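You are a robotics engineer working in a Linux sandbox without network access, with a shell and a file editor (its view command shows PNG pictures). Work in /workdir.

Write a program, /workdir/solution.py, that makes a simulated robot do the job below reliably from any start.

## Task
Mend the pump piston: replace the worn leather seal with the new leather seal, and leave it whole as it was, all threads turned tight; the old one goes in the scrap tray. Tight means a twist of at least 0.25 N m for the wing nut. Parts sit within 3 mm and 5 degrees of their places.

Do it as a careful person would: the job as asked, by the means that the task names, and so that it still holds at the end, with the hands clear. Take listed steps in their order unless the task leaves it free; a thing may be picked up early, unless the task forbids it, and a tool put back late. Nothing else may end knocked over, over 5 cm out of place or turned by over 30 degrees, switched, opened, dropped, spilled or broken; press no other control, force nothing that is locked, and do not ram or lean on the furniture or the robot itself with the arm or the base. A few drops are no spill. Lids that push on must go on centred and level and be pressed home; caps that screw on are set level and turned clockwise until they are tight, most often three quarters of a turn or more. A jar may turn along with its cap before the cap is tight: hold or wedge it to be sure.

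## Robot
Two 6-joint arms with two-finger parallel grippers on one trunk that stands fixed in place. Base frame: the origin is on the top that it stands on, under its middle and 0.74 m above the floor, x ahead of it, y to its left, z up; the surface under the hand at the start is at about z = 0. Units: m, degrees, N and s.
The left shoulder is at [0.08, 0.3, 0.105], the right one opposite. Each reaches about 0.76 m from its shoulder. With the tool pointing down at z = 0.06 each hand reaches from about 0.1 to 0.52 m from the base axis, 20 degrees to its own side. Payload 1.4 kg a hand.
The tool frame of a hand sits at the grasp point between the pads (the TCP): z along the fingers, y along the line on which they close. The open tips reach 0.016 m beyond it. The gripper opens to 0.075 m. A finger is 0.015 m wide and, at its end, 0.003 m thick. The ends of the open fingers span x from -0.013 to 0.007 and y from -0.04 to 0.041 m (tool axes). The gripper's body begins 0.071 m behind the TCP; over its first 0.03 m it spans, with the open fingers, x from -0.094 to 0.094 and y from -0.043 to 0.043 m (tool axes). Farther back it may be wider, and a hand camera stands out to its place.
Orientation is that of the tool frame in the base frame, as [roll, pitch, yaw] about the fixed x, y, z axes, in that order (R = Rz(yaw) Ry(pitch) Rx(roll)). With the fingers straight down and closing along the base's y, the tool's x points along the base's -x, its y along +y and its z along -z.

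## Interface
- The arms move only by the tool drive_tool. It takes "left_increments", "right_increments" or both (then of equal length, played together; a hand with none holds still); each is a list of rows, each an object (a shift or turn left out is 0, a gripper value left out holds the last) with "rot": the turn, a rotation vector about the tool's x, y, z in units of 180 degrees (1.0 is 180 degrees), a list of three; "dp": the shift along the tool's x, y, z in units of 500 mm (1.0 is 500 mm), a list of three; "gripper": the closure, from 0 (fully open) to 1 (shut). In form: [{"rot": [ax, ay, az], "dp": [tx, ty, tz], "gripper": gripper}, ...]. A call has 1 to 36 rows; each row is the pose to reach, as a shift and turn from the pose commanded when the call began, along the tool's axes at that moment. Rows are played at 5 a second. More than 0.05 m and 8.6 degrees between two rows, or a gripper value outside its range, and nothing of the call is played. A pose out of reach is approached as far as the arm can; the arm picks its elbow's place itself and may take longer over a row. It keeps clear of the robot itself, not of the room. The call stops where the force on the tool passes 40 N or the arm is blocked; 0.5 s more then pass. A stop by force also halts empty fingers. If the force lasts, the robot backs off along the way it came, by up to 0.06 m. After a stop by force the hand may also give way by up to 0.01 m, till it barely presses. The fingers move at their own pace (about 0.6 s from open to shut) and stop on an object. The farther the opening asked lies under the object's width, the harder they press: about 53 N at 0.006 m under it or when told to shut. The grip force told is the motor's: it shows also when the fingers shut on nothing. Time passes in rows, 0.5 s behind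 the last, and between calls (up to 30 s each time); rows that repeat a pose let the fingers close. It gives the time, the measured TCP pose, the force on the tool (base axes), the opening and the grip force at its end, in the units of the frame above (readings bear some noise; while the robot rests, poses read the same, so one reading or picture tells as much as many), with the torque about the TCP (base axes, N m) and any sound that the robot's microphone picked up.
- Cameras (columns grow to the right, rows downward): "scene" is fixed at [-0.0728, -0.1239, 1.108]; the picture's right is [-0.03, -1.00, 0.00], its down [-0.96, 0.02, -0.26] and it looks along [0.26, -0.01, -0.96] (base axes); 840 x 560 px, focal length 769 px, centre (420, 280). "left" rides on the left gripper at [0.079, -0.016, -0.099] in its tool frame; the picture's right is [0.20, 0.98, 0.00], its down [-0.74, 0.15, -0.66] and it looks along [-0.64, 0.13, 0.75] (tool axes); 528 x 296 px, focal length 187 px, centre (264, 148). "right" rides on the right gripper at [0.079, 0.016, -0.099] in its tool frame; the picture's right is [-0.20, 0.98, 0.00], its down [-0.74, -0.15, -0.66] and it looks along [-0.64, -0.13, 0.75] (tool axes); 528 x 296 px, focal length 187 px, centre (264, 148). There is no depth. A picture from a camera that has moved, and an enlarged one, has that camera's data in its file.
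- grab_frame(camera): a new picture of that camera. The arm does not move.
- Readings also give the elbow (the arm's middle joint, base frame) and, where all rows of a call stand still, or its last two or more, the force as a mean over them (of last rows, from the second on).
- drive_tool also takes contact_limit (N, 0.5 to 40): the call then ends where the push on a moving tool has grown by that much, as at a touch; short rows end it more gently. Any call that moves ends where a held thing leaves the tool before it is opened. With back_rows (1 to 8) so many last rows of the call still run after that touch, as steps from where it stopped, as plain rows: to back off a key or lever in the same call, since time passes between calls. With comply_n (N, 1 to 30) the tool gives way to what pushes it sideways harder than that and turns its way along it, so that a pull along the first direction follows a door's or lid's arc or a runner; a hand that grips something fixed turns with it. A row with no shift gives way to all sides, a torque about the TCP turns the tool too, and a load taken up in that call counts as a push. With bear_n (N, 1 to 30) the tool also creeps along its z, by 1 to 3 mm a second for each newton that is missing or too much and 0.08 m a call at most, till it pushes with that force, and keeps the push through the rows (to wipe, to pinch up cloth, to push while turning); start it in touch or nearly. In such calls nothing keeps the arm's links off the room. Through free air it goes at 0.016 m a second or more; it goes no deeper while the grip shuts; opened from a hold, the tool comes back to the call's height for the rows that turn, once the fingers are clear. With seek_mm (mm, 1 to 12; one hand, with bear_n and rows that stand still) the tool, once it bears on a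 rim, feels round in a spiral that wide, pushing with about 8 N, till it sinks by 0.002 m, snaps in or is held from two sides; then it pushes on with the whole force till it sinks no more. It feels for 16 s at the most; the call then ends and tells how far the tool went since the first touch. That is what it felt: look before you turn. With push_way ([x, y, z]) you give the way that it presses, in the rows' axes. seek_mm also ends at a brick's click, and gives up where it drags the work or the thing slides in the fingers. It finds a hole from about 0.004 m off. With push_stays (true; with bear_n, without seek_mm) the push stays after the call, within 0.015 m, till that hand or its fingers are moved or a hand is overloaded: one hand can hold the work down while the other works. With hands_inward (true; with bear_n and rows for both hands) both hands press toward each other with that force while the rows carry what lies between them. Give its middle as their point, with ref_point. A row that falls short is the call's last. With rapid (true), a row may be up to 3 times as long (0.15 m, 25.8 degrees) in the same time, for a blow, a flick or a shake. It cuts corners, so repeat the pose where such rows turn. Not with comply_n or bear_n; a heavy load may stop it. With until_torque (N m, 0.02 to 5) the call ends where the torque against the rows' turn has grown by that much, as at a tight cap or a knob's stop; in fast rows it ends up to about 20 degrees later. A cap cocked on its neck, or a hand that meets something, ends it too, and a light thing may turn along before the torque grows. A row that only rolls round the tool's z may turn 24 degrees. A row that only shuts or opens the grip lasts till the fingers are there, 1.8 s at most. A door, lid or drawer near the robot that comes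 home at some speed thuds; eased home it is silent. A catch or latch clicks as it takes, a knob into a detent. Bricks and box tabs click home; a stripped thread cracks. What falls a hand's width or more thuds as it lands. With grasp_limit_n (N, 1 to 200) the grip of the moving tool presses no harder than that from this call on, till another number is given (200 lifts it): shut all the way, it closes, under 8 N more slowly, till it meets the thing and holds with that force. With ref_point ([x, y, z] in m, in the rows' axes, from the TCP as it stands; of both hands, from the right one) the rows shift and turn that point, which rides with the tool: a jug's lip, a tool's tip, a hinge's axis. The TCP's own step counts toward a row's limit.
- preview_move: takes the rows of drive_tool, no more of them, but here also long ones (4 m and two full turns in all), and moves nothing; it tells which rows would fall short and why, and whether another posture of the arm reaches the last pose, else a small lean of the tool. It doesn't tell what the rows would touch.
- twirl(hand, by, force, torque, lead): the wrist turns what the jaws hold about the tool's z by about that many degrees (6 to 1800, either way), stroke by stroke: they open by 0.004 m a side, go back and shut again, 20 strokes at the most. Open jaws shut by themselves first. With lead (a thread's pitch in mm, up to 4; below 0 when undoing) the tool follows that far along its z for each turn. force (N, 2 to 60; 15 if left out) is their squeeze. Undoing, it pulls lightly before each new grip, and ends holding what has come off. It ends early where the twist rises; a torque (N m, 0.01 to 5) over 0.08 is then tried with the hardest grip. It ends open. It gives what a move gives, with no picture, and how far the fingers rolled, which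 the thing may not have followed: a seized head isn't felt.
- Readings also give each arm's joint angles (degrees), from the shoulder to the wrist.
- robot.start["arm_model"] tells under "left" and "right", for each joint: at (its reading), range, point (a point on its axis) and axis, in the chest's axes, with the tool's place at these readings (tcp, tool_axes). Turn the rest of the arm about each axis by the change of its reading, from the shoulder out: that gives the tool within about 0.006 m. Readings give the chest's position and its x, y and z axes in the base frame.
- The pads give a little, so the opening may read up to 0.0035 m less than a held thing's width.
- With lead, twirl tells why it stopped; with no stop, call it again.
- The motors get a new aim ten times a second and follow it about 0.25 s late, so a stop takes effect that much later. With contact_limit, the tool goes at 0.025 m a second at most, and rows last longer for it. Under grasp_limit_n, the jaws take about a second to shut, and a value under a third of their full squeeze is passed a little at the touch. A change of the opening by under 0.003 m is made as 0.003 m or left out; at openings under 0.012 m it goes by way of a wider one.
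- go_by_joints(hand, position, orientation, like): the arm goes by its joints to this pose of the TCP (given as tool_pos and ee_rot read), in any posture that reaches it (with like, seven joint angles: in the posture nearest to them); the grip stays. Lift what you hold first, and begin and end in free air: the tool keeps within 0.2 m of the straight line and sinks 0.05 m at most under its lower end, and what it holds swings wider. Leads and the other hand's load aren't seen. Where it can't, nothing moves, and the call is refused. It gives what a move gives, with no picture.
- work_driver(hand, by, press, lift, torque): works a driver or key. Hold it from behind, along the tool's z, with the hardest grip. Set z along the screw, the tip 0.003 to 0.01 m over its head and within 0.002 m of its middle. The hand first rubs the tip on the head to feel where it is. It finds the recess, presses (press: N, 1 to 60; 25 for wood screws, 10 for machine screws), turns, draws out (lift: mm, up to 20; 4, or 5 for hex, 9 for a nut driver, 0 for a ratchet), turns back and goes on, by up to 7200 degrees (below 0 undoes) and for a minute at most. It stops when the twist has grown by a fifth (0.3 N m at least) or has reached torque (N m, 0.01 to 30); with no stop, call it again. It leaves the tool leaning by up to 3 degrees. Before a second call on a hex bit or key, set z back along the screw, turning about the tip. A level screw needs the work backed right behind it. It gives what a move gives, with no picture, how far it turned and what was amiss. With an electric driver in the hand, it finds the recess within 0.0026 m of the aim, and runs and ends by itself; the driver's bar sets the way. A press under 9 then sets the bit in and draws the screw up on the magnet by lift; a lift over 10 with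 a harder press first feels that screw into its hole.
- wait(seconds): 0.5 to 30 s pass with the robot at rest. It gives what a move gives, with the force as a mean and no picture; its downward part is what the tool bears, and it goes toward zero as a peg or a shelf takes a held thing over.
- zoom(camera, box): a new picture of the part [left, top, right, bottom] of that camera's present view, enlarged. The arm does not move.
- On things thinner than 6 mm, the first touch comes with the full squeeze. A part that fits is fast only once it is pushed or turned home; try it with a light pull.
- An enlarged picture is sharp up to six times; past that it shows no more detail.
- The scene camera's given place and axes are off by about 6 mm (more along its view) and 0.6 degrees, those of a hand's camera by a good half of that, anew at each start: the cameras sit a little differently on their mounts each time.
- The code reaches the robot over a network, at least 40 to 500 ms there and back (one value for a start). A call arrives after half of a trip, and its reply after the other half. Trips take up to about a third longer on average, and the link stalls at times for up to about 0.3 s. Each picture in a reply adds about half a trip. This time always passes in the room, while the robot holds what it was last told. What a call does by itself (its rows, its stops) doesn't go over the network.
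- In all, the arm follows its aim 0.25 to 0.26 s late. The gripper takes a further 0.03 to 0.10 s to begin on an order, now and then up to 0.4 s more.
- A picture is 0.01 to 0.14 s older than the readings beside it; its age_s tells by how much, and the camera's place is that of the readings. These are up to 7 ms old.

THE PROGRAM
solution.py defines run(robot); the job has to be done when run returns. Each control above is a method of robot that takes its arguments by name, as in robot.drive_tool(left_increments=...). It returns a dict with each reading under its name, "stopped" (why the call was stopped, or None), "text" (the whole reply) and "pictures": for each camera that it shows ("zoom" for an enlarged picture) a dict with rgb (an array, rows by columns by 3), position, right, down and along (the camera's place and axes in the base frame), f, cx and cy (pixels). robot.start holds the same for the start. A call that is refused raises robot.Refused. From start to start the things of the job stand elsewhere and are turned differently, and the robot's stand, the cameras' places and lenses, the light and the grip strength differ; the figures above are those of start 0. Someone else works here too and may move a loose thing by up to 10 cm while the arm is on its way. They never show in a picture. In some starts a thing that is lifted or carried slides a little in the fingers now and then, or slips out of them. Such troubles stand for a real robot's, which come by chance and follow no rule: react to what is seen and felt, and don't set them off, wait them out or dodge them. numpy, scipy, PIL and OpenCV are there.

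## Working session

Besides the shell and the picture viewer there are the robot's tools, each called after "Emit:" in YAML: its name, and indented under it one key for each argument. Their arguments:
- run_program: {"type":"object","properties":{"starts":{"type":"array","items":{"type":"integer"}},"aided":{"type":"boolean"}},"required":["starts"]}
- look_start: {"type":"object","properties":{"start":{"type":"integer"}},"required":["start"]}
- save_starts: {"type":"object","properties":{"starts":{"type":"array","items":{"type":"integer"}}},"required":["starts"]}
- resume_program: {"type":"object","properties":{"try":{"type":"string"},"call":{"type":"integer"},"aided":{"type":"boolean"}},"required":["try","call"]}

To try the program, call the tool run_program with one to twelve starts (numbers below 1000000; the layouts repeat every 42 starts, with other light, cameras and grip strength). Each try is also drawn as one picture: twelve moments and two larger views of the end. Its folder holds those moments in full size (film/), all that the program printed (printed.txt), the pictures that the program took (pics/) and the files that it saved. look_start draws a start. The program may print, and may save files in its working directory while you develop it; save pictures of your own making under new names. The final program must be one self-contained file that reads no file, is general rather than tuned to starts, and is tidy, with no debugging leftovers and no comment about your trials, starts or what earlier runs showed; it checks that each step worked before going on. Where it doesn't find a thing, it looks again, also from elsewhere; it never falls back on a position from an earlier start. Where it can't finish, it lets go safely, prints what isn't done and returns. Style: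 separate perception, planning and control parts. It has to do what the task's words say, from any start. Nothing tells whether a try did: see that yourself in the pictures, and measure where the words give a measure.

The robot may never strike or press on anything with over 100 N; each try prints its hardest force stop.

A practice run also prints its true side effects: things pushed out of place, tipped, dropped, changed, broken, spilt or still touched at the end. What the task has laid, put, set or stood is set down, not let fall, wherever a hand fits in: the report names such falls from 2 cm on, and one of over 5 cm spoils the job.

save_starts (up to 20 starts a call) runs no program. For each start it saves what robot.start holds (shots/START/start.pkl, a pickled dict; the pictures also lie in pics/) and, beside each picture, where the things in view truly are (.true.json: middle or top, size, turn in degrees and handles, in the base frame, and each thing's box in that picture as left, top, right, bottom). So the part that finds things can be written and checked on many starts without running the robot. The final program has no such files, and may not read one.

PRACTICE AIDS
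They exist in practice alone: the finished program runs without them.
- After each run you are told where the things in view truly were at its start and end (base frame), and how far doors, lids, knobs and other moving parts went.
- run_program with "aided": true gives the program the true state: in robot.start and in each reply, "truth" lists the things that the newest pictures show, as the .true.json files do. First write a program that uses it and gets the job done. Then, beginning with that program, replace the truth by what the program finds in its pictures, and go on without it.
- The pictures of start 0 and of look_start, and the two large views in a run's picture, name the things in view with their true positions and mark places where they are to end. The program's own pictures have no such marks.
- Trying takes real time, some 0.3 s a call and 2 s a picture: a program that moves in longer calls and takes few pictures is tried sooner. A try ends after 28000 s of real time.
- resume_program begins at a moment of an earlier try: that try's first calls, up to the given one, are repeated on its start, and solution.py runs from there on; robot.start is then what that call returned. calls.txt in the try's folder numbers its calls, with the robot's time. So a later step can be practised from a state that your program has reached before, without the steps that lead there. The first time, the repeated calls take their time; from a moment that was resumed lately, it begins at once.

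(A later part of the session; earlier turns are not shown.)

```bash
cd /workdir && ls && wc -l src/*.py && cat src/00_head.py src/10_geometry.py src/40_things.py
```

```text
build.sh
dev
log.txt
mont.py
pics
runs
shots
solution.py
src
start0
summ.py
view
    14 src/00_head.py
    90 src/10_geometry.py
   107 src/20_kinematics.py
   158 src/30_shapes.py
   191 src/40_things.py
    60 src/45_hand.py
   191 src/50_view.py
   149 src/55_finding.py
   293 src/60_planning.py
   189 src/70_control.py
   343 src/80_skills.py
   154 src/85_nut.py
   352 src/90_job.py
  2291 total
"""Mend the pump piston: swap the worn leather seal for the new one."""

import copy
import itertools
from collections import Counter, deque
from dataclasses import dataclass, replace
from functools import cache, cached_property

import cv2
import numpy as np
from scipy.optimize import least_squares
from scipy.spatial import ConvexHull
from scipy.spatial.transform import Rotation

# ======================================================================== geometry

MM = 1e-3
DEG = np.pi / 180
UP = np.array([0.0, 0.0, 1.0])


def unit(v):
    v = np.asarray(v, float)
    return v / np.maximum(np.linalg.norm(v, axis=-1, keepdims=True), 1e-12)


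def turn(rotvec):
    return cv2.Rodrigues(np.asarray(rotvec, float).reshape(3, 1))[0]


def turn_z(angle):
    return turn([0.0, 0.0, angle])


def rotvec_of(rotation):
    return Rotation.from_matrix(rotation).as_rotvec()


def rotvec_near(rotation, previous):
    """A rotation vector that goes on from a previous one, past a half turn if need be."""
    rotvec = rotvec_of(rotation)
    return min(rotvec, rotvec - 2 * np.pi * unit(rotvec), key=lambda r: np.linalg.norm(r - previous))


def nearest_rotation(matrix):
    u, _, vt = np.linalg.svd(matrix)
    return u @ vt


def turn_between(a, b):
    """The shortest rotation that takes the direction a to the direction b."""
    a, b = unit(a), unit(b)
    axis = np.cross(a, b)
    if np.linalg.norm(axis) < 1e-9:
        axis = np.cross(a, [1.0, 0.0, 0.0] if abs(a[0]) < 0.9 else [0.0, 1.0, 0.0])
        return np.eye(3) if a @ b > 0 else turn(unit(axis) * np.pi)
    return turn(unit(axis) * np.arctan2(np.linalg.norm(axis), a @ b))


def angle_between(a, b):
    return float(np.arccos(np.clip(unit(a) @ unit(b), -1.0, 1.0)))


def wrap(angle, period=2 * np.pi):
    return (angle + period / 2) % period - period / 2


def frame(rotation=None, position=(0.0, 0.0, 0.0)):
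    pose = np.eye(4)
    if rotation is not None:
        pose[:3, :3] = rotation
    pose[:3, 3] = position
    return pose


def inverse(pose):
    return frame(pose[:3, :3].T, -pose[:3, :3].T @ pose[:3, 3])


def apply(pose, points):
    return np.asarray(points, float) @ pose[:3, :3].T + pose[:3, 3]


def shifted(pose, shift):
    return frame(pose[:3, :3], pose[:3, 3] + np.asarray(shift, float))


def difference(pose, reference):
    """Shift and rotation vector, in the outer frame's axes, from reference to pose."""
    return np.r_[pose[:3, 3] - reference[:3, 3], rotvec_of(pose[:3, :3] @ reference[:3, :3].T)]


def displaced(pose, change):
    return frame(turn(change[3:]) @ pose[:3, :3], pose[:3, 3] + change[:3])


def heading(vector):
    return float(np.arctan2(vector[1], vector[0]))


def along(angle):
    return np.array([np.cos(angle), np.sin(angle), 0.0])



# ======================================================================== the things

@dataclass(frozen=True)
class Colour:
    """Called with a view, it tells from 0 to 1 how much each pixel shows this colour."""

    tint: tuple
    spread: tuple

    def __call__(self, view):
        return 1 / (1 + (np.square((view.tints - self.tint) / self.spread).sum(2) / 4) ** 2)


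GREEN = Colour((0.0, 0.0, 0.0), (0.04, 0.06, 0.5))
BLACK = Colour((0.12, 0.13, -0.5), (0.04, 0.06, 0.3))
WHITE = Colour((0.16, 0.09, 0.55), (0.05, 0.08, 0.25))
BROWN = Colour((0.26, -0.05, -0.53), (0.06, 0.08, 0.3))
BRASS = Colour((0.39, -0.55, -0.3), (0.12, 0.22, 0.6))
TAN = Colour((0.47, -0.26, 0.05), (0.08, 0.11, 0.3))
RED = Colour((1.05, 0.0, -0.35), (0.25, 0.18, 0.4))


def ground(view):
    """The table, or the tray's floor."""
    return np.maximum(GREEN(view), RED(view))


def polish(view):
    """Bright steel mirrors what is around it, and shows only by its many edges."""
    return np.clip(cv2.GaussianBlur(np.max(view.edge_maps, axis=0), (0, 0), 2.5) / 2 - 0.25, 0, 1)


def change(view):
    """How much each pixel differs from an earlier view of the same camera."""
    contrast = np.linalg.norm(view.smooth - view.earlier.smooth, axis=2)
    return np.clip(cv2.GaussianBlur(contrast, (0, 0), 4) / 20 - 0.25, 0, 1)


@dataclass(eq=False)
class Thing:
    """probes are colours, each with the points where it should show. symmetry is the turn after
    which the thing looks the same, 0 if it is round. grid is the step of a search for it."""

    name: str
    shape: Shape
    probes: list
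    symmetry: float
    grid: float


@dataclass(frozen=True)
class Hold:
    """Where the jaws take a part: the width that they close on, how far they open for it, how high
    over its foot they end, and their heading on it."""

    width: float
    opening: float
    tips: float
    heading: float = 0.0


@dataclass(eq=False)
class Part(Thing):
    """A thing that goes on the rod. seat is the height of its foot there, and waist the height at
    which it is widest. The first of its holds is the usual one, and squeeze is the jaws' force.
    rests are the ways in which it may lie or lean after a fall, each a tilt and a roll in degrees."""

    radius: float
    seat: float
    waist: float
    holds: tuple
    squeeze: float
    rests: tuple


@dataclass(eq=False)
class Toppled(Part):
    """A part that lies tilted on the table, as a thing of its own. lie is the part's pose in it."""

    part: Part
    tilt: int
    roll: int
    lie: np.ndarray


def upright(thing):
    return thing.part if isinstance(thing, Toppled) else thing


def edge_points(thing):
    return np.vstack([points for points, _ in thing.shape.edges(UP)])


@cache
def toppled(part, tilt, roll):
    """A part rolled about its own axis and tilted about y. It is held across its waist; but a nut
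    that has rolled onto one wing is held by the upper halves of its hub's two faces."""
    middle = HUB.high / 2 if roll else part.waist
    lie = frame(turn([0, tilt * DEG, 0]) @ turn_z(roll * DEG)) @ frame(None, -UP * middle)
    height = -apply(lie, edge_points(part))[:, 2].min()
    lie = shifted(lie, UP * height)
    hold = (Hold(HUB.high + 2 * MM, 42 * MM, height - MM, np.pi / 2) if roll
            else Hold(2 * part.radius, OPEN, max(height - 7 * MM, -MM)))
    changes = dict(shape=Group([(part.shape, lie)]), symmetry=2 * np.pi if tilt % 180 else part.symmetry,
                   holds=(hold, replace(hold, heading=hold.heading + np.pi)))
    return Toppled(**(vars(part) | changes), part=part, tilt=tilt, roll=roll, lie=lie)


def lattice(xs, ys, zs):
    return np.array(list(itertools.product(xs, ys, zs)), float) * MM


def rounds(*radii_and_heights):
    return np.array([(along(angle) * radius + UP * height) * MM for radius, height in radii_and_heights
                     for angle in np.arange(10) * np.pi / 5])


def border(half_x, half_y, height):
    return np.vstack([lattice((-half_x, half_x), np.linspace(-0.7, 0.7, 4) * half_y, [height]),
                      lattice(np.linspace(-0.7, 0.7, 4) * half_x, (-half_y, half_y), [height])])


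def bolt_head(x, y):
    rim = [(x + 5.9 * np.cos(a), y + 5.9 * np.sin(a)) for a in np.arange(7) * np.pi / 3]
    return Group([Wire([(*corner, 14) for corner in rim]),
                  Block([(*corner, z) for corner in rim for z in (10, 14)])])


def wing(side):
    profile = [(9, 1.3), (15.9, 3.3), (24.2, 13.3), (24, 19.2), (21.1, 23), (13.4, 21.4), (9.4, 13.2)]
    faces = [[(x, side * y, z) for y, z in profile] for x in (-1.9, 1.9)]
    return Group([Block(faces[0] + faces[1]), Wire(faces[0]), Wire(faces[1])])


def on_board(shares, ys):
    """Points on the leaflet's sloping face, by their share of its height."""
    return np.array([(-96 + 136 * share, y, 265 * share) for share in shares for y in ys])


OPEN = 75 * MM
ROD_TOP = 127 * MM
THREAD_LEAD = 1.5 * MM
TRAY_FLOOR = 4 * MM

PISTON = Thing("piston", Group([
    Slab(45, 65, 10, 3), *(bolt_head(x, y) for x in (-32, 32) for y in (-52, 52)),
    box((-26, 26), (-29, 29), (10, 37)), Tube(0, 5, 30, 126), Tube(0, 4, 126, 127),
    Tube(0, 28, 46, 52), Tube(0, 17.7, 52, 65), Tube(0, 28, 65, 72)]),
    [(BLACK, border(37, 57, 8)), (GREEN, border(62, 82, 5)), (BRASS, rounds((20, 80), (27, 60)))],
    symmetry=np.pi, grid=10 * MM)

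TRAY = Thing("scrap tray", Slab(54.3, 65.4, 30, 2.5, corner=10),
             [(RED, np.vstack([border(47, 57, 15), rounds((20, 15))])), (GREEN, border(72, 82, 15))],
             symmetry=np.pi, grid=10 * MM)

TRAY_WALLS = Group([box((side * 50, side * 55), (-65, 65), (0, 30)) for side in (1, -1)]
                   + [box((-55, 55), (side * 60, side * 65), (0, 30)) for side in (1, -1)])

BOARD = on_board((0, 1), (-210, 210))[[0, 1, 3, 2, 0]]
LEAFLET = Thing("leaflet", Group([Wire(BOARD), Block([*BOARD, (96, -210, 0), (96, 210, 0)])]),
                [(WHITE, on_board((0.06, 0.25, 0.5), np.linspace(-195, 195, 10)) * MM),
                 (GREEN, np.vstack([lattice([-115], np.linspace(-200, 200, 10), [0]),
                                    lattice((-85, -55), (-235, 235), [0])]))],
                symmetry=np.pi, grid=20 * MM)

ANY_TILT = tuple((tilt, 0) for tilt in range(15, 181, 15))
SEAL_SHAPE = Group([Tube(26.6, 30, 3, 17, taper=1.3), Tube(5.5, 25.5, 0, 4.4)])
WORN_SEAL, NEW_SEAL = (
    Part(name, SEAL_SHAPE, [(colour, rounds((13, 9), (24, 9))), (ground, rounds((42, 9)))], 0, 5 * MM,
         radius=30 * MM, seat=72 * MM, waist=10 * MM, holds=(Hold(60 * MM, OPEN, 4 * MM),), squeeze=15,
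         rests=ANY_TILT)
    for name, colour in (("worn seal", BROWN), ("new seal", TAN)))

FOLLOWER = Part("follower", Group([Tube(5.5, 24.5, 1.8, 6), Tube(5.5, 12, 6, 26)]),
                [(BRASS, rounds((19, 4), (9, 15))), (ground, rounds((36, 4)))], 0, 5 * MM,
                radius=25 * MM, seat=76 * MM, waist=3.5 * MM, holds=(Hold(24 * MM, 38 * MM, 12 * MM),),
                squeeze=40, rests=ANY_TILT)

SPACER = Part("spacer", Tube(5.5, 17.2, 0, 12),
              [(WHITE, rounds((12, 9))), (ground, rounds((27, 6)))], 0, 4 * MM,
              radius=17 * MM, seat=102 * MM, waist=6 * MM, holds=(Hold(34 * MM, 54 * MM, 3 * MM),),
              squeeze=40, rests=ANY_TILT[:6])

HUB = Tube(5, 10, 0, 12)
BY_WINGS, BY_HUB = Hold(49 * MM, 70 * MM, 6 * MM), Hold(20 * MM, 36 * MM, 3 * MM, np.pi / 2)
NUT = Part("wing nut", Group([HUB, wing(1), wing(-1)]),
           [(polish, np.vstack([rounds((7.5, 8)), lattice([0], (-20, -15, 15, 20), (12, 17))])),
            (GREEN, rounds((36, 8)))], np.pi, 5 * MM,
           radius=25 * MM, seat=114 * MM, waist=16 * MM, holds=(BY_WINGS, BY_HUB),
           squeeze=60, rests=((126, 0), (89, 19), (89, -19)))
```

```bash
cd /workdir && cat src/55_finding.py
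```

```text
LEAST_SUPPORT, CLEAR_SUPPORT = 0.45, 0.75
ON_TABLE = np.r_[20 * MM, 20 * MM, 3 * MM, 0.8 * DEG, 0.8 * DEG, 15 * DEG]
ASLANT = np.r_[20 * MM, 20 * MM, 5 * MM, 8 * DEG, 8 * DEG, 15 * DEG]


def spread_of(thing, spread):
    """Keeps a round thing from turning about its own axis in a fit."""
    return spread if thing.symmetry else np.r_[spread[:5], 0.01 * DEG]


def turned(pose, angles):
    return [pose @ frame(turn_z(angle * DEG)) for angle in angles]


def surroundings(thing, pose, margin=20 * MM):
    """The corners of a box around a thing, for a view to take in."""
    points = edge_points(thing)
    spans = zip(points.min(0) - margin, points.max(0) + margin)
    return apply(pose, list(itertools.product(*spans)))


def colour_score(view, thing, rotation, positions):
    """How well a thing's colours, and the table around it, show at each of some positions."""
    shares = [view.likeness(colour, positions[:, None] + points @ rotation.T).mean(1)
              for colour, points in thing.probes]
    return np.prod(shares, axis=0) ** (1 / len(shares))


def sweep(view, thing, centre, radius, cover):
    """The likeliest poses of a thing on the table around centre, by colour and change, the best first."""
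    steps = np.arange(-radius, radius + MM, thing.grid)
    spots = np.array(list(itertools.product(steps, steps, [0.0]))) + centre * [1, 1, 0]
    spots = spots[(np.linalg.norm(spots - centre, axis=1) <= radius) & (spots[:, 0] > 0.03)]
    spots = spots[view.inside(view.project(spots), -60 if thing is LEAFLET else 0)]
    spots = spots[np.linalg.norm(spots - view.eye, axis=1) < 3.2 * MM * view.focal]
    if isinstance(thing, Part):
        spots = spots[~cover.hides(spots + UP * 16 * MM, view.eye)]
    yaws = np.arange(0, thing.symmetry - DEG, 10 * DEG) if thing.symmetry else [0.0]
    scores = np.array([colour_score(view, thing, turn_z(yaw), spots) for yaw in yaws])
    if isinstance(thing, Part) and view.earlier:
        scores += 0.5 * view.likeness(change, spots + UP * 9 * MM)
    for _ in range(6):
        if scores.max(initial=0) < 0.35:
            break
        yaw, spot = np.unravel_index(scores.argmax(), scores.shape)
        yield frame(turn_z(yaws[yaw]), spots[spot])
        scores[:, np.linalg.norm(spots - spots[spot], axis=1) < 5 * thing.grid] = 0


def merit_of(fit):
    return fit.support * min(1.0, 2 * fit.seen)


def fit_on_table(view, thing, guess, cover, shape=None):
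    """A thing about where it is guessed to rest, as (merit, thing, pose)."""
    if thing is TRAY:
        view, groups = view.reds(), [range(-20, 21, 5), range(70, 111, 5)]
    elif isinstance(thing, Part):
        groups = [range(0, int(thing.symmetry / DEG) or 1, 10)]
    else:
        groups = [range(-20, 21, 5)]
    fits = [match(view, shape or thing.shape, turned(guess, turns), spread_of(thing, ON_TABLE), cover,
                  reach=4 * thing.grid) for turns in groups]
    fit = max(fits, key=lambda found: found.support ** 2 * found.seen)
    return merit_of(fit), thing, fit.pose


def fit_fallen(view, form, guess, cover):
    """A part that lies about as in a toppled form, as (merit, form, pose). If it is round, it may
    lean on something, and the form is given the tilt that shows."""
    part = form.part
    if part.symmetry or not form.symmetry:
        return fit_on_table(view, form, guess, cover)
    guesses = [pose @ form.lie for pose in turned(guess, range(0, 360, 15))]
    fit = match(view, part.shape, guesses, ASLANT, cover, reach=4 * part.grid)
    axis = fit.pose[:3, 2]
    tilt = 5 * round(angle_between(axis, UP) / DEG / 5)
    if tilt < 10:
        return merit_of(fit), part, fit.pose
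    form = toppled(part, tilt if tilt <= 170 else 180, 0)
    rotation = turn_z(heading(axis))
    return merit_of(fit), form, frame(rotation, fit.pose[:3, 3] - rotation @ form.lie[:3, 3])


def sight_on_table(view, thing, guess, cover, shape=None):
    """A thing, or another form of it that shows clearly better, with its pose; or None."""
    sightings = [fit_on_table(view, thing, guess, cover, shape)]
    if isinstance(thing, Part) and sightings[0][0] < CLEAR_SUPPORT:
        part = upright(thing)
        if part is not thing:
            sightings.append(fit_on_table(view, part, guess, cover))
        for rest in part.rests:
            merit, form, pose = fit_fallen(view, toppled(part, *rest), guess, cover)
            sightings.append((merit - 0.1, form, pose))
    merit, form, pose = max(sightings, key=lambda sighting: sighting[0])
    return (form, pose) if merit > LEAST_SUPPORT else None


def search(picture, thing, centre, radius, cover, shape=None):
    """Looks for a thing's colours around centre, then closely for its shape. Gives what it sights.

    picture gives a view, enlarged onto some points if it is given any."""
    for guess in sweep(picture(), thing, centre, radius, cover):
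        sighting = sight_on_table(picture(surroundings(thing, guess, 30 * MM)), thing, guess, cover, shape)
        if sighting:
            return sighting
    return None


def sight_fingers(view, tool, gap):
    """The true pose of the tool, from its fingertips in a hand's view."""
    sight = unit(tool[:3, 3] - view.eye)
    guesses = [shifted(tool, sight * depth * MM) for depth in range(-12, 13, 4)]
    return match(view, finger_edges(gap), guesses, np.r_[[5 * MM] * 3, [0.01 * DEG] * 3], reach=12 * MM)


def sight_piston(view, shape, expected, cover, rough):
    """The piston in a hand's view. With rough, the arm's own errors are still unknown."""
    if not rough:
        return match(view, shape, [expected], np.r_[[4 * MM] * 3, [0.6 * DEG] * 3], cover, 12 * MM, swing=True)
    sight = unit(expected[:3, 3] - view.eye)
    guesses = [pose for depth in (-30, -15, 0, 15, 30)
               for pose in turned(shifted(expected, sight * depth * MM), (-8, -4, 0, 4, 8))]
    return match(view, shape, guesses, np.r_[[20 * MM] * 3, [5 * DEG] * 3], cover, 55 * MM, swing=True)


def sight_on_rod(view, part, foot, heights, yaws, cover):
    """A part on the rod, whose foot is given, near one of some heights and headings."""
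    guesses = [frame(turn_z(yaw), foot + UP * height) for height in heights for yaw in yaws]
    loose = np.r_[0.7 * MM, 0.7 * MM, 4 * MM, 1 * DEG, 1 * DEG, 10 * DEG]
    fit = match(view, part.shape, guesses, spread_of(part, loose), cover, reach=1 * MM)
    on_axis = frame(turn_z(heading(fit.pose[:3, 0])), np.r_[foot[:2], fit.pose[2, 3]])
    strict = loose * [0.04, 0.04, 1, 0.05, 0.05, 1]
    return Match(align(view, part.shape, on_axis, spread_of(part, strict), cover).pose, fit.support, fit.seen)


def sight_held(view, part, expected, tool, cover):
    """A part in the fingers, which may have slid or swivelled there."""
    pivot = apply(tool, PAD)
    spread = spread_of(part, np.r_[[4 * MM] * 3, [4 * DEG] * 3])
    fit = match(view, part.shape, [expected], spread, cover, reach=5 * MM)
    if fit.support > LEAST_SUPPORT + 0.05:
        return fit
    guesses = [frame(turn(tool[:3, 1] * swivel * DEG), pivot - UP * drop * MM) @ shifted(expected, -pivot)
               for swivel in range(-30, 31, 10) for drop in (-4, 0, 4, 8)]
    return max(fit, match(view, part.shape, guesses, spread, cover, reach=10 * MM), key=lambda m: m.support)
```

```bash
cd /workdir && cat src/90_job.py
```

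```text
# ======================================================================== the job

class Job:
    """Does, one after another, whichever step the state of the bench calls for."""

    MOST_SETBACKS = 7
    MOST_STEPS = 40
    MOST_MOVES = 6
    OLD_STACK = [WORN_SEAL, FOLLOWER, SPACER, NUT]
    NEW_STACK = [NEW_SEAL, FOLLOWER, SPACER, NUT]
    BENCH_MIDDLE, BENCH_RADIUS = np.array([0.3, 0.0, 0.0]), 0.65

    def __init__(self, robot):
        self.bench = Bench()
        self.scene = Camera(robot, "scene")
        self.refusal = robot.Refused
        left, right = Arm(robot, "left"), Arm(robot, "right")
        self.hands = [Hand(left, right, self.bench), Hand(right, left, self.bench)]
        self.fitter = None
        self.moves, self.failed_grips, self.failed_spots = Counter(), Counter(), []
        self.asides = deque([-60, 0, 30, -30, 60])
        self.tight = self.inspected = False

    # ---- finding things

    def scene_picture(self, points=None):
        view = self.scene.picture(self.scene.whole.pose, points)
        if points is None and self.bench.views:
            view.earlier = self.bench.views[-1]
        return view

    def clear_view(self):
        for hand in self.hands:
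            hand.stow()

    def outlooks(self):
        """Cameras that overlook the bench, each with what stands in its way: the fixed one as things
        are and with the arms aside, then each hand's from several sides."""
        def fixed():
            return self.scene_picture, Group([arm_shape(hand.arm, hand.arm.joints) for hand in self.hands])

        yield fixed()
        if not all(hand.stowed for hand in self.hands):
            self.clear_view()
            yield fixed()
        for hand in sorted(self.hands, key=lambda hand: hand is not self.fitter):
            for swing in (-55, 0, 55):
                hand.fold(hand.LOOKOUT + np.eye(6)[0] * swing * DEG)
                yield hand.arm.picture, hand.arm.cover()
            yield fixed()
            hand.stow()

    def search_bench(self, thing, shape=None, outlooks=None):
        """Looks for a thing all over the bench, from so many outlooks. Tells whether it showed."""
        bench = self.bench
        for picture, cover in itertools.islice(self.outlooks(), outlooks):
            cover = Group([cover, bench.cover(thing)])
            sighting = search(picture, upright(thing), self.BENCH_MIDDLE, self.BENCH_RADIUS, cover, shape)
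            if sighting:
                form, pose = sighting
                bench.stand(form, shifted(pose, -UP * pose[2, 3]))
                return True
        return False

    def survey(self):
        """Finds the piston, the things for the job and what stands in the way."""
        bench = self.bench
        assembled = Group([PISTON.shape, *((part.shape, frame(None, UP * part.seat))
                                           for part in (WORN_SEAL, FOLLOWER, SPACER))])
        for thing, shape in ((PISTON, assembled), (NEW_SEAL, None), (TRAY, None)):
            if thing not in bench.poses and not self.search_bench(thing, shape):
                raise Setback(f"the {thing.name} is nowhere to be seen")
            for part in self.OLD_STACK:
                bench.poses[part] = shifted(bench.poses[PISTON], UP * part.seat)
        self.clear_view()
        bench.views = [self.scene.whole, self.scene_picture()]
        self.search_bench(TRAY, outlooks=1)
        self.search_bench(LEAFLET, outlooks=1)
        self.fitter = self.best_at_nut()

    def find_piston(self):
        """Finds the piston anew. Its topmost part is then in doubt, and so are the arms' errors."""
        bench = self.bench
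        before, stack = bench.poses[PISTON], bench.stack()
        if not self.search_bench(PISTON, bench.piston_shape()):
            raise Setback("the piston is nowhere to be seen")
        for part in stack:
            bench.poses[part] = bench.poses[PISTON] @ inverse(before) @ bench.poses[part]
        bench.lost.update(stack[-1:])
        for hand in self.hands:
            hand.arm.model.sightings.clear()
        self.fitter = self.best_at_nut()

    def find(self, thing):
        """Looks for a lost thing: on the rod, where it was last, and then all over the bench."""
        bench = self.bench
        place = bench.poses[thing][:3, 3]
        hand = self.call(min(self.hands, key=lambda hand: (hand.stowed, hand is not self.fitter)))
        self.asides.rotate(-1)
        if isinstance(thing, Part) and np.linalg.norm((place - bench.rod())[:2]) < 30 * MM:
            if hand.view_from_above(bench.rod(70 * MM), 220 * MM, self.asides):
                heights = np.arange(thing.seat, ROD_TOP + MM, 4 * MM)
                yaws = np.arange(0, thing.symmetry + DEG, 10 * DEG)
                if hand.see_on_rod(thing, heights, yaws, least=0.57)[1] is not None:
                    return
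        bench.poses[thing] = shifted(bench.poses[thing], -UP * place[2])
        if hand.view_from_above(place * [1, 1, 0], 260 * MM, self.asides) and hand.see_on_table(thing):
            return
        if not self.search_bench(thing):
            raise Setback(f"the {thing.name} is nowhere to be seen")

    # ---- choosing

    def best_at_nut(self):
        rod = self.bench.rod()
        return min(self.hands, key=lambda hand: (strain_at_nut(hand.arm, rod),
                                                 np.linalg.norm(hand.arm.chain.base - rod)))

    def call(self, hand):
        """Gives a hand the bench to itself, ready for fine work."""
        for other in self.hands:
            if other is not hand:
                other.stow()
        if len(hand.arm.model.sightings) < 3:
            hand.calibrate()
        return hand

    def parking_stations(self, hand, part):
        """Places where a hand may leave a part, within easy reach of the hand that needs it next."""
        bench, receiver = self.bench, self.fitter
        if part is WORN_SEAL:
            receiver = min(self.hands, key=lambda h: np.linalg.norm(h.arm.chain.base - bench.poses[TRAY][:3, 3]))
        spots = (spot for spot in parking_spots(bench, receiver.arm, part, receiver.obstacles(without=[part]))
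                 if all(np.linalg.norm(spot - failed) > 45 * MM for failed in self.failed_spots))
        obstacles = hand.obstacles(without=[part])
        return (Station(spot, 30 * MM, obstacles) for spot in itertools.islice(spots, 60))

    def hands_near(self, part):
        """The hands, without one that would have to reach much farther for a part than the other."""
        merits = [steadiness(hand.arm, self.bench.poses[part][:3, 3]) for hand in self.hands]
        return [hand for hand, merit in zip(self.hands, merits) if merit > max(merits) / 2]

    def has_failed(self, hand, grip):
        return self.failed_grips[hand, grip.attitude] >= 2

    def take(self, hand, part, grip):
        """Lets a hand take a part, and keeps count if that fails."""
        self.call(hand)
        self.failed_grips[hand, grip.attitude] += 1
        hand.take(part, grip)
        self.failed_grips.clear()

    def pick_up(self, part, goals_of, hands, pitches=PITCHES):
        """Takes a part with the hand and the grip that best carry it to one of its goals.

        Gives that hand, or None if none of them can."""
        options = []
        for hand in hands:
            source = hand.station_of(part)
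            for goal, hold, pitch in itertools.product(goals_of(hand), part.holds, pitches):
                grip = grip_of(hold, pitch)
                if not self.has_failed(hand, grip):
                    merit = carry_merit(hand.arm, grip, source, goal) * (1 - 1.2 * abs(pitch))
                    options.append((merit * (1 if hand.arm.model.sightings else 0.5), hand, grip))
        merit, hand, grip = max(options, key=lambda option: option[0], default=(0, None, None))
        if merit <= 0:
            return None
        self.take(hand, part, grip)
        return hand

    # ---- steps

    def park(self, hand):
        """Puts the held part on a bare place of the table."""
        arm, part = hand.arm, hand.arm.part
        hand.see_held()
        best = (0.0, None)
        for station in self.parking_stations(hand, part):
            merit, yaw = best_yaw(arm, arm.grip, station)
            merit *= steadiness(arm, station.position)
            if merit > best[0] and hand.way_to(hand.above(station, yaw)) is not None:
                best = merit, station
            if best[0] > 0.6:
                break
        if best[1] is None:
            raise Setback(f"there is no room to put the {part.name} aside")
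        self.failed_spots.append(best[1].position)
        hand.set_down(best[1])
        self.failed_spots.clear()

    def count_move(self, part):
        self.moves[part.name] += 1
        if self.moves[part.name] > self.MOST_MOVES:
            raise Setback(f"moving the {part.name} about does not help")

    def stand_up(self, lying):
        """Turns a toppled part as far upright as a hand can, and sets it down to settle on its foot."""
        self.count_move(lying)
        stations = {hand: list(self.parking_stations(hand, lying))[::3] for hand in self.hands}
        moves = [(*move, hand) for hand in self.hands
                 for move in righting_moves(hand.arm, lying, hand.station_of(lying))]
        for _, grip, raised, raised_grip, hand in sorted(moves, key=lambda move: -move[0]):
            arm = hand.arm
            if not self.has_failed(hand, grip) and any(
                    best_yaw(arm, raised_grip, station)[0] > 0.3 for station in stations[hand]):
                self.take(hand, lying, grip)
                arm.part = raised
                arm.grip = Grip(grip.hold, arm.grip.pose @ inverse(grip.pose) @ raised_grip.pose)
                return self.park(hand)
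        raise Setback(f"no hand can take the toppled {lying.name}")

    def put_aside(self, part):
        """Takes a part off the rod, or from an awkward place, to a handy one."""
        def goals_of(hand):
            return itertools.islice(self.parking_stations(hand, part), 0, None, 9)

        self.count_move(part)
        if part is NUT and part in self.bench.stack():
            hand, self.tight = self.call(self.fitter), False
            NutTurner(hand, 1).unscrew()
        else:
            hand = (self.pick_up(part, goals_of, self.hands)
                    or self.pick_up(part, goals_of, self.hands, BACKWARD_PITCHES))
            if hand is None:
                raise Setback(f"no hand can take the {part.name}")
        self.park(hand)

    def scrap(self, part):
        """Takes a part to the tray."""
        def goals_of(hand):
            return tray_stations(self.bench, hand.arm, hand.obstacles(without=[part, TRAY]))

        hand = self.pick_up(part, goals_of, self.hands_near(part))
        if hand is None:
            return self.put_aside(part)
        hand.see_held()
        if not (hand.view_from_above(self.bench.poses[TRAY][:3, 3], 300 * MM) and hand.see_on_table(TRAY)):
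            raise Setback("the tray does not show")
        hand.set_down(max(goals_of(hand), key=lambda goal: best_yaw(hand.arm, hand.arm.grip, goal)))

    def fit(self, part):
        """Takes a part to its seat on the rod."""
        hand = self.pick_up(part, lambda hand: [hand.rod_station(part, part.seat)], self.hands_near(part))
        if hand is None:
            return self.put_aside(part)
        hand.see_held()
        hand.put_on_rod()

    def start_nut(self):
        hand = self.call(self.fitter)
        if self.has_failed(hand, NUT_GRIP) or best_yaw(hand.arm, NUT_GRIP, hand.station_of(NUT))[0] <= 0:
            return self.put_aside(NUT)
        self.take(hand, NUT, NUT_GRIP)
        hand.see_held()
        NutTurner(hand, -1).start()

    def tighten(self):
        self.tight = NutTurner(self.call(self.fitter), -1).screw_down()
        if not self.tight:
            print("The wing nut does not run down to its seat; taking it off to start it again.")
            self.put_aside(NUT)

    def inspect(self):
        """Looks from above whether the worn seal still lies in the tray."""
        self.clear_view()
        known = {thing: self.bench.poses[thing] for thing in (TRAY, WORN_SEAL)}
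        if not all(self.search_bench(thing, outlooks=1) for thing in known):
            self.bench.poses.update(known)
        self.inspected = True

    def next_step(self):
        """The step to take now, with its arguments; None when the job is done."""
        bench = self.bench
        if self.fitter is None:
            return self.survey, ()
        if PISTON in bench.lost:
            return self.find_piston, ()
        for hand in self.hands:
            if hand.arm.part:
                return self.park, (hand,)
        if bench.lost:
            return self.find, (next(iter(bench.lost)),)
        for thing in bench.poses:
            if isinstance(thing, Toppled):
                return self.stand_up, (thing,)
        stack = bench.stack()
        in_order = all(part is wanted and (part is NUT or bench.is_seated(part))
                       for part, wanted in zip(stack, self.NEW_STACK))
        if not in_order:
            return (self.scrap if stack[-1] is WORN_SEAL else self.put_aside), (stack[-1],)
        if not bench.is_in_tray(WORN_SEAL):
            return self.scrap, (WORN_SEAL,)
        if len(stack) < 3:
            return self.fit, (self.NEW_STACK[len(stack)],)
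        if NUT not in stack:
            return self.start_nut, ()
        if not self.tight:
            return self.tighten, ()
        return None if self.inspected else (self.inspect, ())

    def attempt(self, action, *arguments):
        """Does something, and tells whether it went without a setback."""
        try:
            action(*arguments)
        except (Setback, self.refusal) as setback:
            print(f"Setback: {setback}")
            return False
        return True

    def work(self):
        """Takes steps until the job is done or there have been too many setbacks. Tells which."""
        setbacks = 0
        for _ in range(self.MOST_STEPS):
            step = self.next_step()
            if step is None:
                return True
            if not self.attempt(step[0], *step[1]):
                setbacks += 1
                for hand in self.hands:
                    if not hand.stowed:
                        self.attempt(hand.retreat)
            if setbacks >= self.MOST_SETBACKS:
                break
        return False

    def give_up(self):
        """Puts down what is held, and says what is left to do."""
        bench = self.bench
        for hand in self.hands:
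            if hand.arm.part and not self.attempt(self.park, hand):
                self.attempt(hand.put_down_anyhow)
        if self.fitter is None:
            return print("Not done: the things for the job were not found, so nothing was touched.")
        left = [f"the {part.name} is not on its seat" for part in self.NEW_STACK
                if part in bench.lost or not bench.is_seated(part)]
        if WORN_SEAL in bench.lost or not bench.is_in_tray(WORN_SEAL):
            left.append("the worn seal is not in the scrap tray")
        if not self.tight:
            left.append("the wing nut has not been turned tight")
        print("Not done: " + "; ".join(left or ["the last look at the work"]) + ".")


def run(robot):
    job = Job(robot)
    if job.work():
        print("Done: the new seal is fitted, the wing nut is tight and the worn seal lies in the tray.")
    else:
        job.give_up()
    for hand in job.hands:
        job.attempt(hand.stow)
```

```bash
cd /workdir && cat src/50_view.py src/30_shapes.py
```

```text
# ======================================================================== perception

class View:
    """A picture, with the pose that its camera is taken to have."""

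    def __init__(self, picture, pose=None):
        self.rgb = np.ascontiguousarray(picture["rgb"])
        self.size = np.array(self.rgb.shape[1::-1])
        self.focal = float(picture["f"])
        self.centre = np.array([picture["cx"], picture["cy"]], float)
        axes = np.column_stack([picture["right"], picture["down"], picture["along"]])
        self.pose = frame(nearest_rotation(axes), picture["position"]) if pose is None else pose
        self.smooth = cv2.GaussianBlur(self.rgb.astype(np.float32), (0, 0), 0.7)
        self.maps = {}
        self.earlier = None

    @property
    def eye(self):
        return self.pose[:3, 3]

    def project(self, points):
        """Pixel coordinates; what lies behind the camera lands far outside the picture."""
        local = apply(inverse(self.pose), points)
        pixels = self.centre + self.focal * local[..., :2] / np.maximum(local[..., 2:], MM)
        return np.where(local[..., 2:] > MM, np.clip(pixels, -1e4, 1e4), -1e4)

    def ray(self, pixel):
        return unit(self.pose[:3, :3] @ np.r_[(pixel - self.centre) / self.focal, 1.0])

    def inside(self, pixels, margin=3):
        return ((pixels > margin) & (pixels < self.size - margin)).all(-1)

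    def sample(self, pixels):
        grid = (pixels - 0.5).astype(np.float32)
        return cv2.remap(self.smooth, grid[..., 0], grid[..., 1], cv2.INTER_LINEAR,
                         borderMode=cv2.BORDER_REPLICATE)

    def normals(self, points, tangents):
        way = unit(self.project(points + 0.1 * MM * tangents) - self.project(points))
        return np.c_[-way[:, 1], way[:, 0]]

    @cached_property
    def edge_maps(self):
        """For twelve directions, how well each pixel shows an edge that faces that way."""
        blurred = cv2.GaussianBlur(self.smooth, (0, 0), 1.0)
        dx, dy = cv2.Sobel(blurred, -1, 1, 0) / 8, cv2.Sobel(blurred, -1, 0, 1) / 8
        slopes = [np.minimum(np.linalg.norm(dx * np.cos(angle) + dy * np.sin(angle), axis=2), 6)
                  for angle in np.arange(12, dtype=np.float32) * np.float32(np.pi / 12)]
        return [slopes[i] - 0.7 * slopes[(i + 6) % 12] for i in range(12)]

    @cached_property
    def tints(self):
        """Each pixel's red-green, blue-green and brightness, as logarithms against the table's."""
        red, green, blue = np.moveaxis(np.log(self.smooth + 4), 2, 0)
        tints = np.dstack([red - green, blue - green, (red + green + blue) / 3])
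        table = (tints[..., 0] < 0.03) & (tints[..., 0] + tints[..., 1] < -0.18)
        return tints - (np.median(tints[table], axis=0) if table.any() else 0.0)

    def likeness(self, colour, points):
        """From 0 to 1, how much each point shows a colour; unknown ones get a middling value."""
        pixels = self.project(points)
        inside = self.inside(pixels, 0)
        columns, rows = np.moveaxis(np.where(inside[..., None], pixels, 0).astype(int), -1, 0)
        if colour not in self.maps:
            self.maps[colour] = colour(self)
        return np.where(inside, self.maps[colour][rows, columns], 0.3)

    def reds(self):
        """The same view with nothing in it but the silhouettes of what is red."""
        view = copy.copy(self)
        view.smooth = np.dstack([np.clip(self.tints[..., 0] - 0.3, 0, 0.45) * 200] * 3).astype(np.float32)
        vars(view).pop("edge_maps", None)
        return view

    def nearest_edges(self, pixels, normals, scale):
        """The offset along each normal to the likeliest edge near by, and its contrast."""
        steps = np.arange(-2 * scale - 3, 2 * scale + 3.01, 0.5)
        line = pixels[:, None] + normals[:, None] * steps[:, None]
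        tangents = np.c_[normals[:, 1], -normals[:, 0]][:, None]
        profile = sum(self.sample(line + tangents * aside) for aside in (-1.5, 0, 1.5)) / 3
        pairs = profile[:, 1:] + profile[:, :-1]
        slope = np.linalg.norm(pairs[:, 2:] - pairs[:, :-2], axis=2) / 2
        before, middle, after = slope[:, :-2], slope[:, 1:-1], slope[:, 2:]
        offsets = steps[2:-3] + 0.25
        merit = np.sqrt(np.minimum(middle, 25)) * np.exp(-0.5 * (offsets / scale) ** 2)
        merit *= (middle >= before) & (middle > after)
        best = np.arange(len(pixels)), merit.argmax(1)
        bend = np.minimum(before[best] - 2 * middle[best] + after[best], -1e-6)
        fine = 0.5 * np.clip(0.5 * (before[best] - after[best]) / bend, -1, 1)
        return offsets[best[1]] + fine, middle[best] * (merit[best] > 0)


class Camera:
    """One of the robot's cameras. Each view gets the pose that the caller takes it to have."""

    def __init__(self, robot, name):
        self.robot, self.name = robot, name
        self.whole = View(robot.start["pictures"][name])

    def picture(self, pose, points=None):
        """A new view, enlarged onto some points where they are given."""
        if points is None:
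            return View(self.robot.grab_frame(camera=self.name)["pictures"][self.name], pose)
        size = self.whole.size
        pixels = np.clip(self.whole.project(apply(self.whole.pose @ inverse(pose), points)), 0, size)
        half = size / 2 * np.clip((np.ptp(pixels, axis=0) / size).max(), 1 / 4, 1)
        middle = np.clip((pixels.min(0) + pixels.max(0)) / 2, half, size - half)
        corners = [int(round(edge)) for edge in (*(middle - half), *(middle + half))]
        picture = self.robot.zoom(camera=self.name, box=corners)["pictures"]["zoom"]
        return View(picture, pose)


@dataclass
class Match:
    pose: np.ndarray
    support: float
    seen: float


def edges_in_sight(view, shape, pose, cover):
    """The outline's points and tangents that should show, and what share of it they are."""
    points, tangents = shape.outline(apply(inverse(pose), view.eye))
    points, tangents = apply(pose, points), tangents @ pose[:3, :3].T
    seen = view.inside(view.project(points)) & ~cover.hides(points, view.eye)
    return points[seen], tangents[seen], float(seen.mean())


def slide(view, shape, pose, cover, reach):
    """Slides the outline over the picture by up to reach pixels; gives the best score and shift."""
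    points, tangents = shape.outline(apply(inverse(pose), view.eye))
    points, tangents = apply(pose, points), tangents @ pose[:3, :3].T
    normals = view.normals(points, tangents)
    facing = np.round(np.arctan2(normals[:, 1], normals[:, 0]) / (np.pi / 12)).astype(int) % 12
    scores = np.zeros((2 * reach + 1, 2 * reach + 1), np.float32)
    seen = ~cover.hides(points, view.eye)
    for corner, index in zip(np.floor(view.project(points[seen])).astype(int) - reach, facing[seen]):
        (left, top), (right, bottom) = np.clip([corner, corner + 2 * reach + 1], 0, view.size)
        if right > left and bottom > top:
            x, y = left - corner[0], top - corner[1]
            patch = view.edge_maps[index][top:bottom, left:right]
            scores[y:y + bottom - top, x:x + right - left] += patch
    row, column = np.unravel_index(scores.argmax(), scores.shape)
    return float(scores.max()), np.array([column, row]) - reach


def align(view, shape, pose, spread, cover, scales=(5, 3.5, 2.5, 2, 1.5, 1.2, 1.2)):
    """Draws the outline onto the picture's edges. spread is how far the pose may well be off."""
    start, stiffness = pose, 1 / np.square(spread)
    support = seen = 0.0
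    for scale in scales:
        points, tangents, seen = edges_in_sight(view, shape, pose, cover)
        if len(points) < 12:
            return Match(pose, 0.0, seen)
        pixels, normals = view.project(points), view.normals(points, tangents)
        offsets, contrast = view.nearest_edges(pixels, normals, scale)
        trust = np.minimum(contrast / 10, 1) * (contrast > 2)
        local = apply(inverse(pose), points)
        for _ in range(4):
            points = apply(pose, local)
            misses = offsets - ((view.project(points) - pixels) * normals).sum(1)
            weights = trust / (1 + (misses / (0.4 * scale)) ** 2)
            ahead = apply(inverse(view.pose), points)
            pull = np.c_[normals, -(normals * ahead[:, :2]).sum(1) / ahead[:, 2]]
            pull = pull * view.focal / ahead[:, 2:] @ view.pose[:3, :3].T
            jacobian = np.c_[pull, np.cross(points - pose[:3, 3], pull)]
            pose = displaced(pose, np.linalg.solve(
                jacobian.T * weights @ jacobian + np.diag(stiffness),
                jacobian.T * weights @ misses - stiffness * difference(pose, start)))
        support = float(np.mean(np.clip(contrast / 3 - 1, 0, 1) * np.exp(-(misses / 0.8) ** 4)))
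    return Match(pose, support, seen)


def match(view, shape, guesses, spread, cover=Shape(), reach=15 * MM, swing=False):
    """Fits a shape near the best of some guessed poses. With swing, the guesses are off because
    the camera points another way than it is taken to; else the thing itself stands elsewhere."""
    tried = []
    for pose in guesses:
        middle = apply(pose, shape.outline(apply(inverse(pose), view.eye))[0].mean(0))
        sight, pixel = middle - view.eye, view.project(middle)
        pixels = int(min(reach * view.focal / np.linalg.norm(sight), 150)) + 1
        score, shift = slide(view, shape, pose, cover, pixels)
        ray = view.ray(pixel + shift)
        if swing:
            pose = frame(turn_between(sight, ray), view.eye) @ shifted(pose, -view.eye)
        elif abs(ray[2]) > 0.1:
            pose = shifted(pose, ray * sight[2] / ray[2] - sight)
        tried.append((score, pose))
    tried.sort(key=lambda entry: -entry[0])
    return max((align(view, shape, pose, spread, cover) for _, pose in tried[:3]),
               key=lambda found: found.support)

# ======================================================================== shapes
# A shape tells where its edges lie for an eye, which points it hides from that eye and how far
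# points stay from it. Shapes are given in mm and answer in m.

SKIN = 0.25 * MM


def circle(radius, height):
    count = int(np.clip(2 * np.pi * radius / (2.5 * MM), 16, 60))
    angles = (np.arange(count) + 0.5) * 2 * np.pi / count
    cos, sin = np.cos(angles), np.sin(angles)
    return np.c_[radius * cos, radius * sin, np.full(count, height)], np.c_[-sin, cos, 0 * sin]


def segment(start, end):
    count = int(np.clip(np.linalg.norm(end - start) / (2.5 * MM), 2, 30))
    shares = (np.arange(count)[:, None] + 1) / (count + 1)
    return start + (end - start) * shares, np.tile(unit(end - start), (count, 1))


class Shape:
    def edges(self, eye):
        return []

    def hides(self, points, eye):
        return np.zeros(len(points), bool)

    def distance(self, points):
        return np.full(len(points), np.inf)

    def outline(self, eye):
        """Points and tangents of the edges that the shape itself leaves in sight."""
        points, tangents = (np.vstack(column) for column in zip(*self.edges(eye)))
        seen = ~self.hides(points, eye)
        return points[seen], tangents[seen]


class Wire(Shape):
    """Edges along a row of corners."""

    def __init__(self, corners):
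        corners = np.array(corners, float) * MM
        self.segments = [segment(a, b) for a, b in zip(corners, corners[1:])]

    def edges(self, eye):
        return self.segments


class Tube(Shape):
    """An upright ring or cylinder, whose radii are smaller by taper at its foot."""

    def __init__(self, inner, outer, low, high, taper=0.0):
        self.inner, self.outer, self.low, self.high = np.array([inner, outer, low, high]) * MM
        self.foot = self.outer - taper * MM
        self.slope = taper / (high - low)
        self.rings = [circle(self.outer, self.high), circle(self.foot, self.low)]
        if inner:
            self.rings.append(circle(self.inner, self.high))

    def edges(self, eye):
        grazing = (self.foot + self.slope * (eye[2] - self.low)) / max(np.hypot(*eye[:2]), MM)
        if abs(grazing) >= 1:
            return self.rings
        sides = [along(heading(eye) + sign * np.arccos(grazing)) for sign in (1, -1)]
        return self.rings + [segment(side * self.foot + UP * self.low,
                                     side * self.outer + UP * self.high) for side in sides]

    def hides(self, points, eye):
        rays = eye - points
        rise = np.where(np.abs(rays[:, 2]) < 1e-9, 1e-9, rays[:, 2])
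        bounds = (np.array([[self.low + SKIN], [self.high - SKIN]]) - points[:, 2]) / rise
        enter, leave = np.maximum(bounds.min(0), 0), np.minimum(bounds.max(0), 1)
        nearest = -(points * rays)[:, :2].sum(1) / np.maximum((rays[:, :2] ** 2).sum(1), 1e-12)
        stops = points + rays * np.array([enter, np.clip(nearest, enter, leave), leave])[..., None]
        radii = np.hypot(stops[..., 0], stops[..., 1]) + self.slope * (self.high - stops[..., 2])
        return (leave > enter) & (radii.min(0) < self.outer - SKIN) & (radii.max(0) > self.inner + SKIN)

    def distance(self, points):
        beside = np.hypot(points[:, 0], points[:, 1]) - self.outer
        beyond = np.maximum(self.low - points[:, 2], points[:, 2] - self.high)
        return np.maximum(beside, beyond)


class Block(Shape):
    """The convex hull of some corners. It has no edges to look for."""

    def __init__(self, corners):
        planes = ConvexHull(np.array(corners, float) * MM).equations
        self.planes = np.unique(planes.round(7), axis=0)

    def heights(self, points):
        return points @ self.planes[:, :3].T + self.planes[:, 3]

    def hides(self, points, eye):
        near, far = self.heights(points) + SKIN, self.heights(eye) + SKIN
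        crossing = near / np.where(np.abs(near - far) < 1e-12, 1e-12, near - far)
        enter = np.where(near > far, crossing, 0).max(1, initial=0)
        leave = np.where(near <= far, crossing, 1).min(1, initial=1)
        return enter < leave

    def distance(self, points):
        return self.heights(points).max(1)


def box(xs, ys, zs):
    return Block(list(itertools.product(xs, ys, zs)))


class Slab(Block):
    """A flat box with rounded edges, of which only the silhouette shows."""

    def __init__(self, half_x, half_y, height, rounding, corner=0.0):
        self.rounding, self.corner = rounding * MM, corner * MM
        self.half = np.array([half_x, half_y, height / 2]) * MM - self.rounding
        self.middle = UP * height / 2 * MM
        super().__init__((self.middle + self.half * list(itertools.product((-1, 1), repeat=3))) / MM)

    def edges(self, eye):
        found = []
        for length, side, level in itertools.product((0, 1), (-1, 1), (-1, 1)):
            way = np.eye(3)[length]
            outward = np.eye(3)[1 - length] * side + UP * level
            centre = self.middle + self.half * outward
            sight = (eye - centre) * (1 - way)
            across = unit(np.cross(way, sight))
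            normal = unit(across * np.sign(across @ outward) + sight * self.rounding / (sight @ sight))
            if (normal * outward).min() >= 0:
                centre, half = centre + normal * self.rounding, way * (self.half - self.corner)
                found.append(segment(centre - half, centre + half))
        return found

    def distance(self, points):
        return super().distance(points) - self.rounding


class Group(Shape):
    """Shapes that belong together, each given alone or with its pose."""

    def __init__(self, members):
        self.members = [m if isinstance(m, tuple) else (m, np.eye(4)) for m in members]

    def edges(self, eye):
        return [(apply(pose, points), tangents @ pose[:3, :3].T) for shape, pose in self.members
                for points, tangents in shape.edges(apply(inverse(pose), eye))]

    def hides(self, points, eye):
        hidden = super().hides(points, eye)
        for shape, pose in self.members:
            hidden |= shape.hides(apply(inverse(pose), points), apply(inverse(pose), eye))
        return hidden

    def distance(self, points):
        least = super().distance(points)
        for shape, pose in self.members:
            least = np.minimum(least, shape.distance(apply(inverse(pose), points)))
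        return least
```

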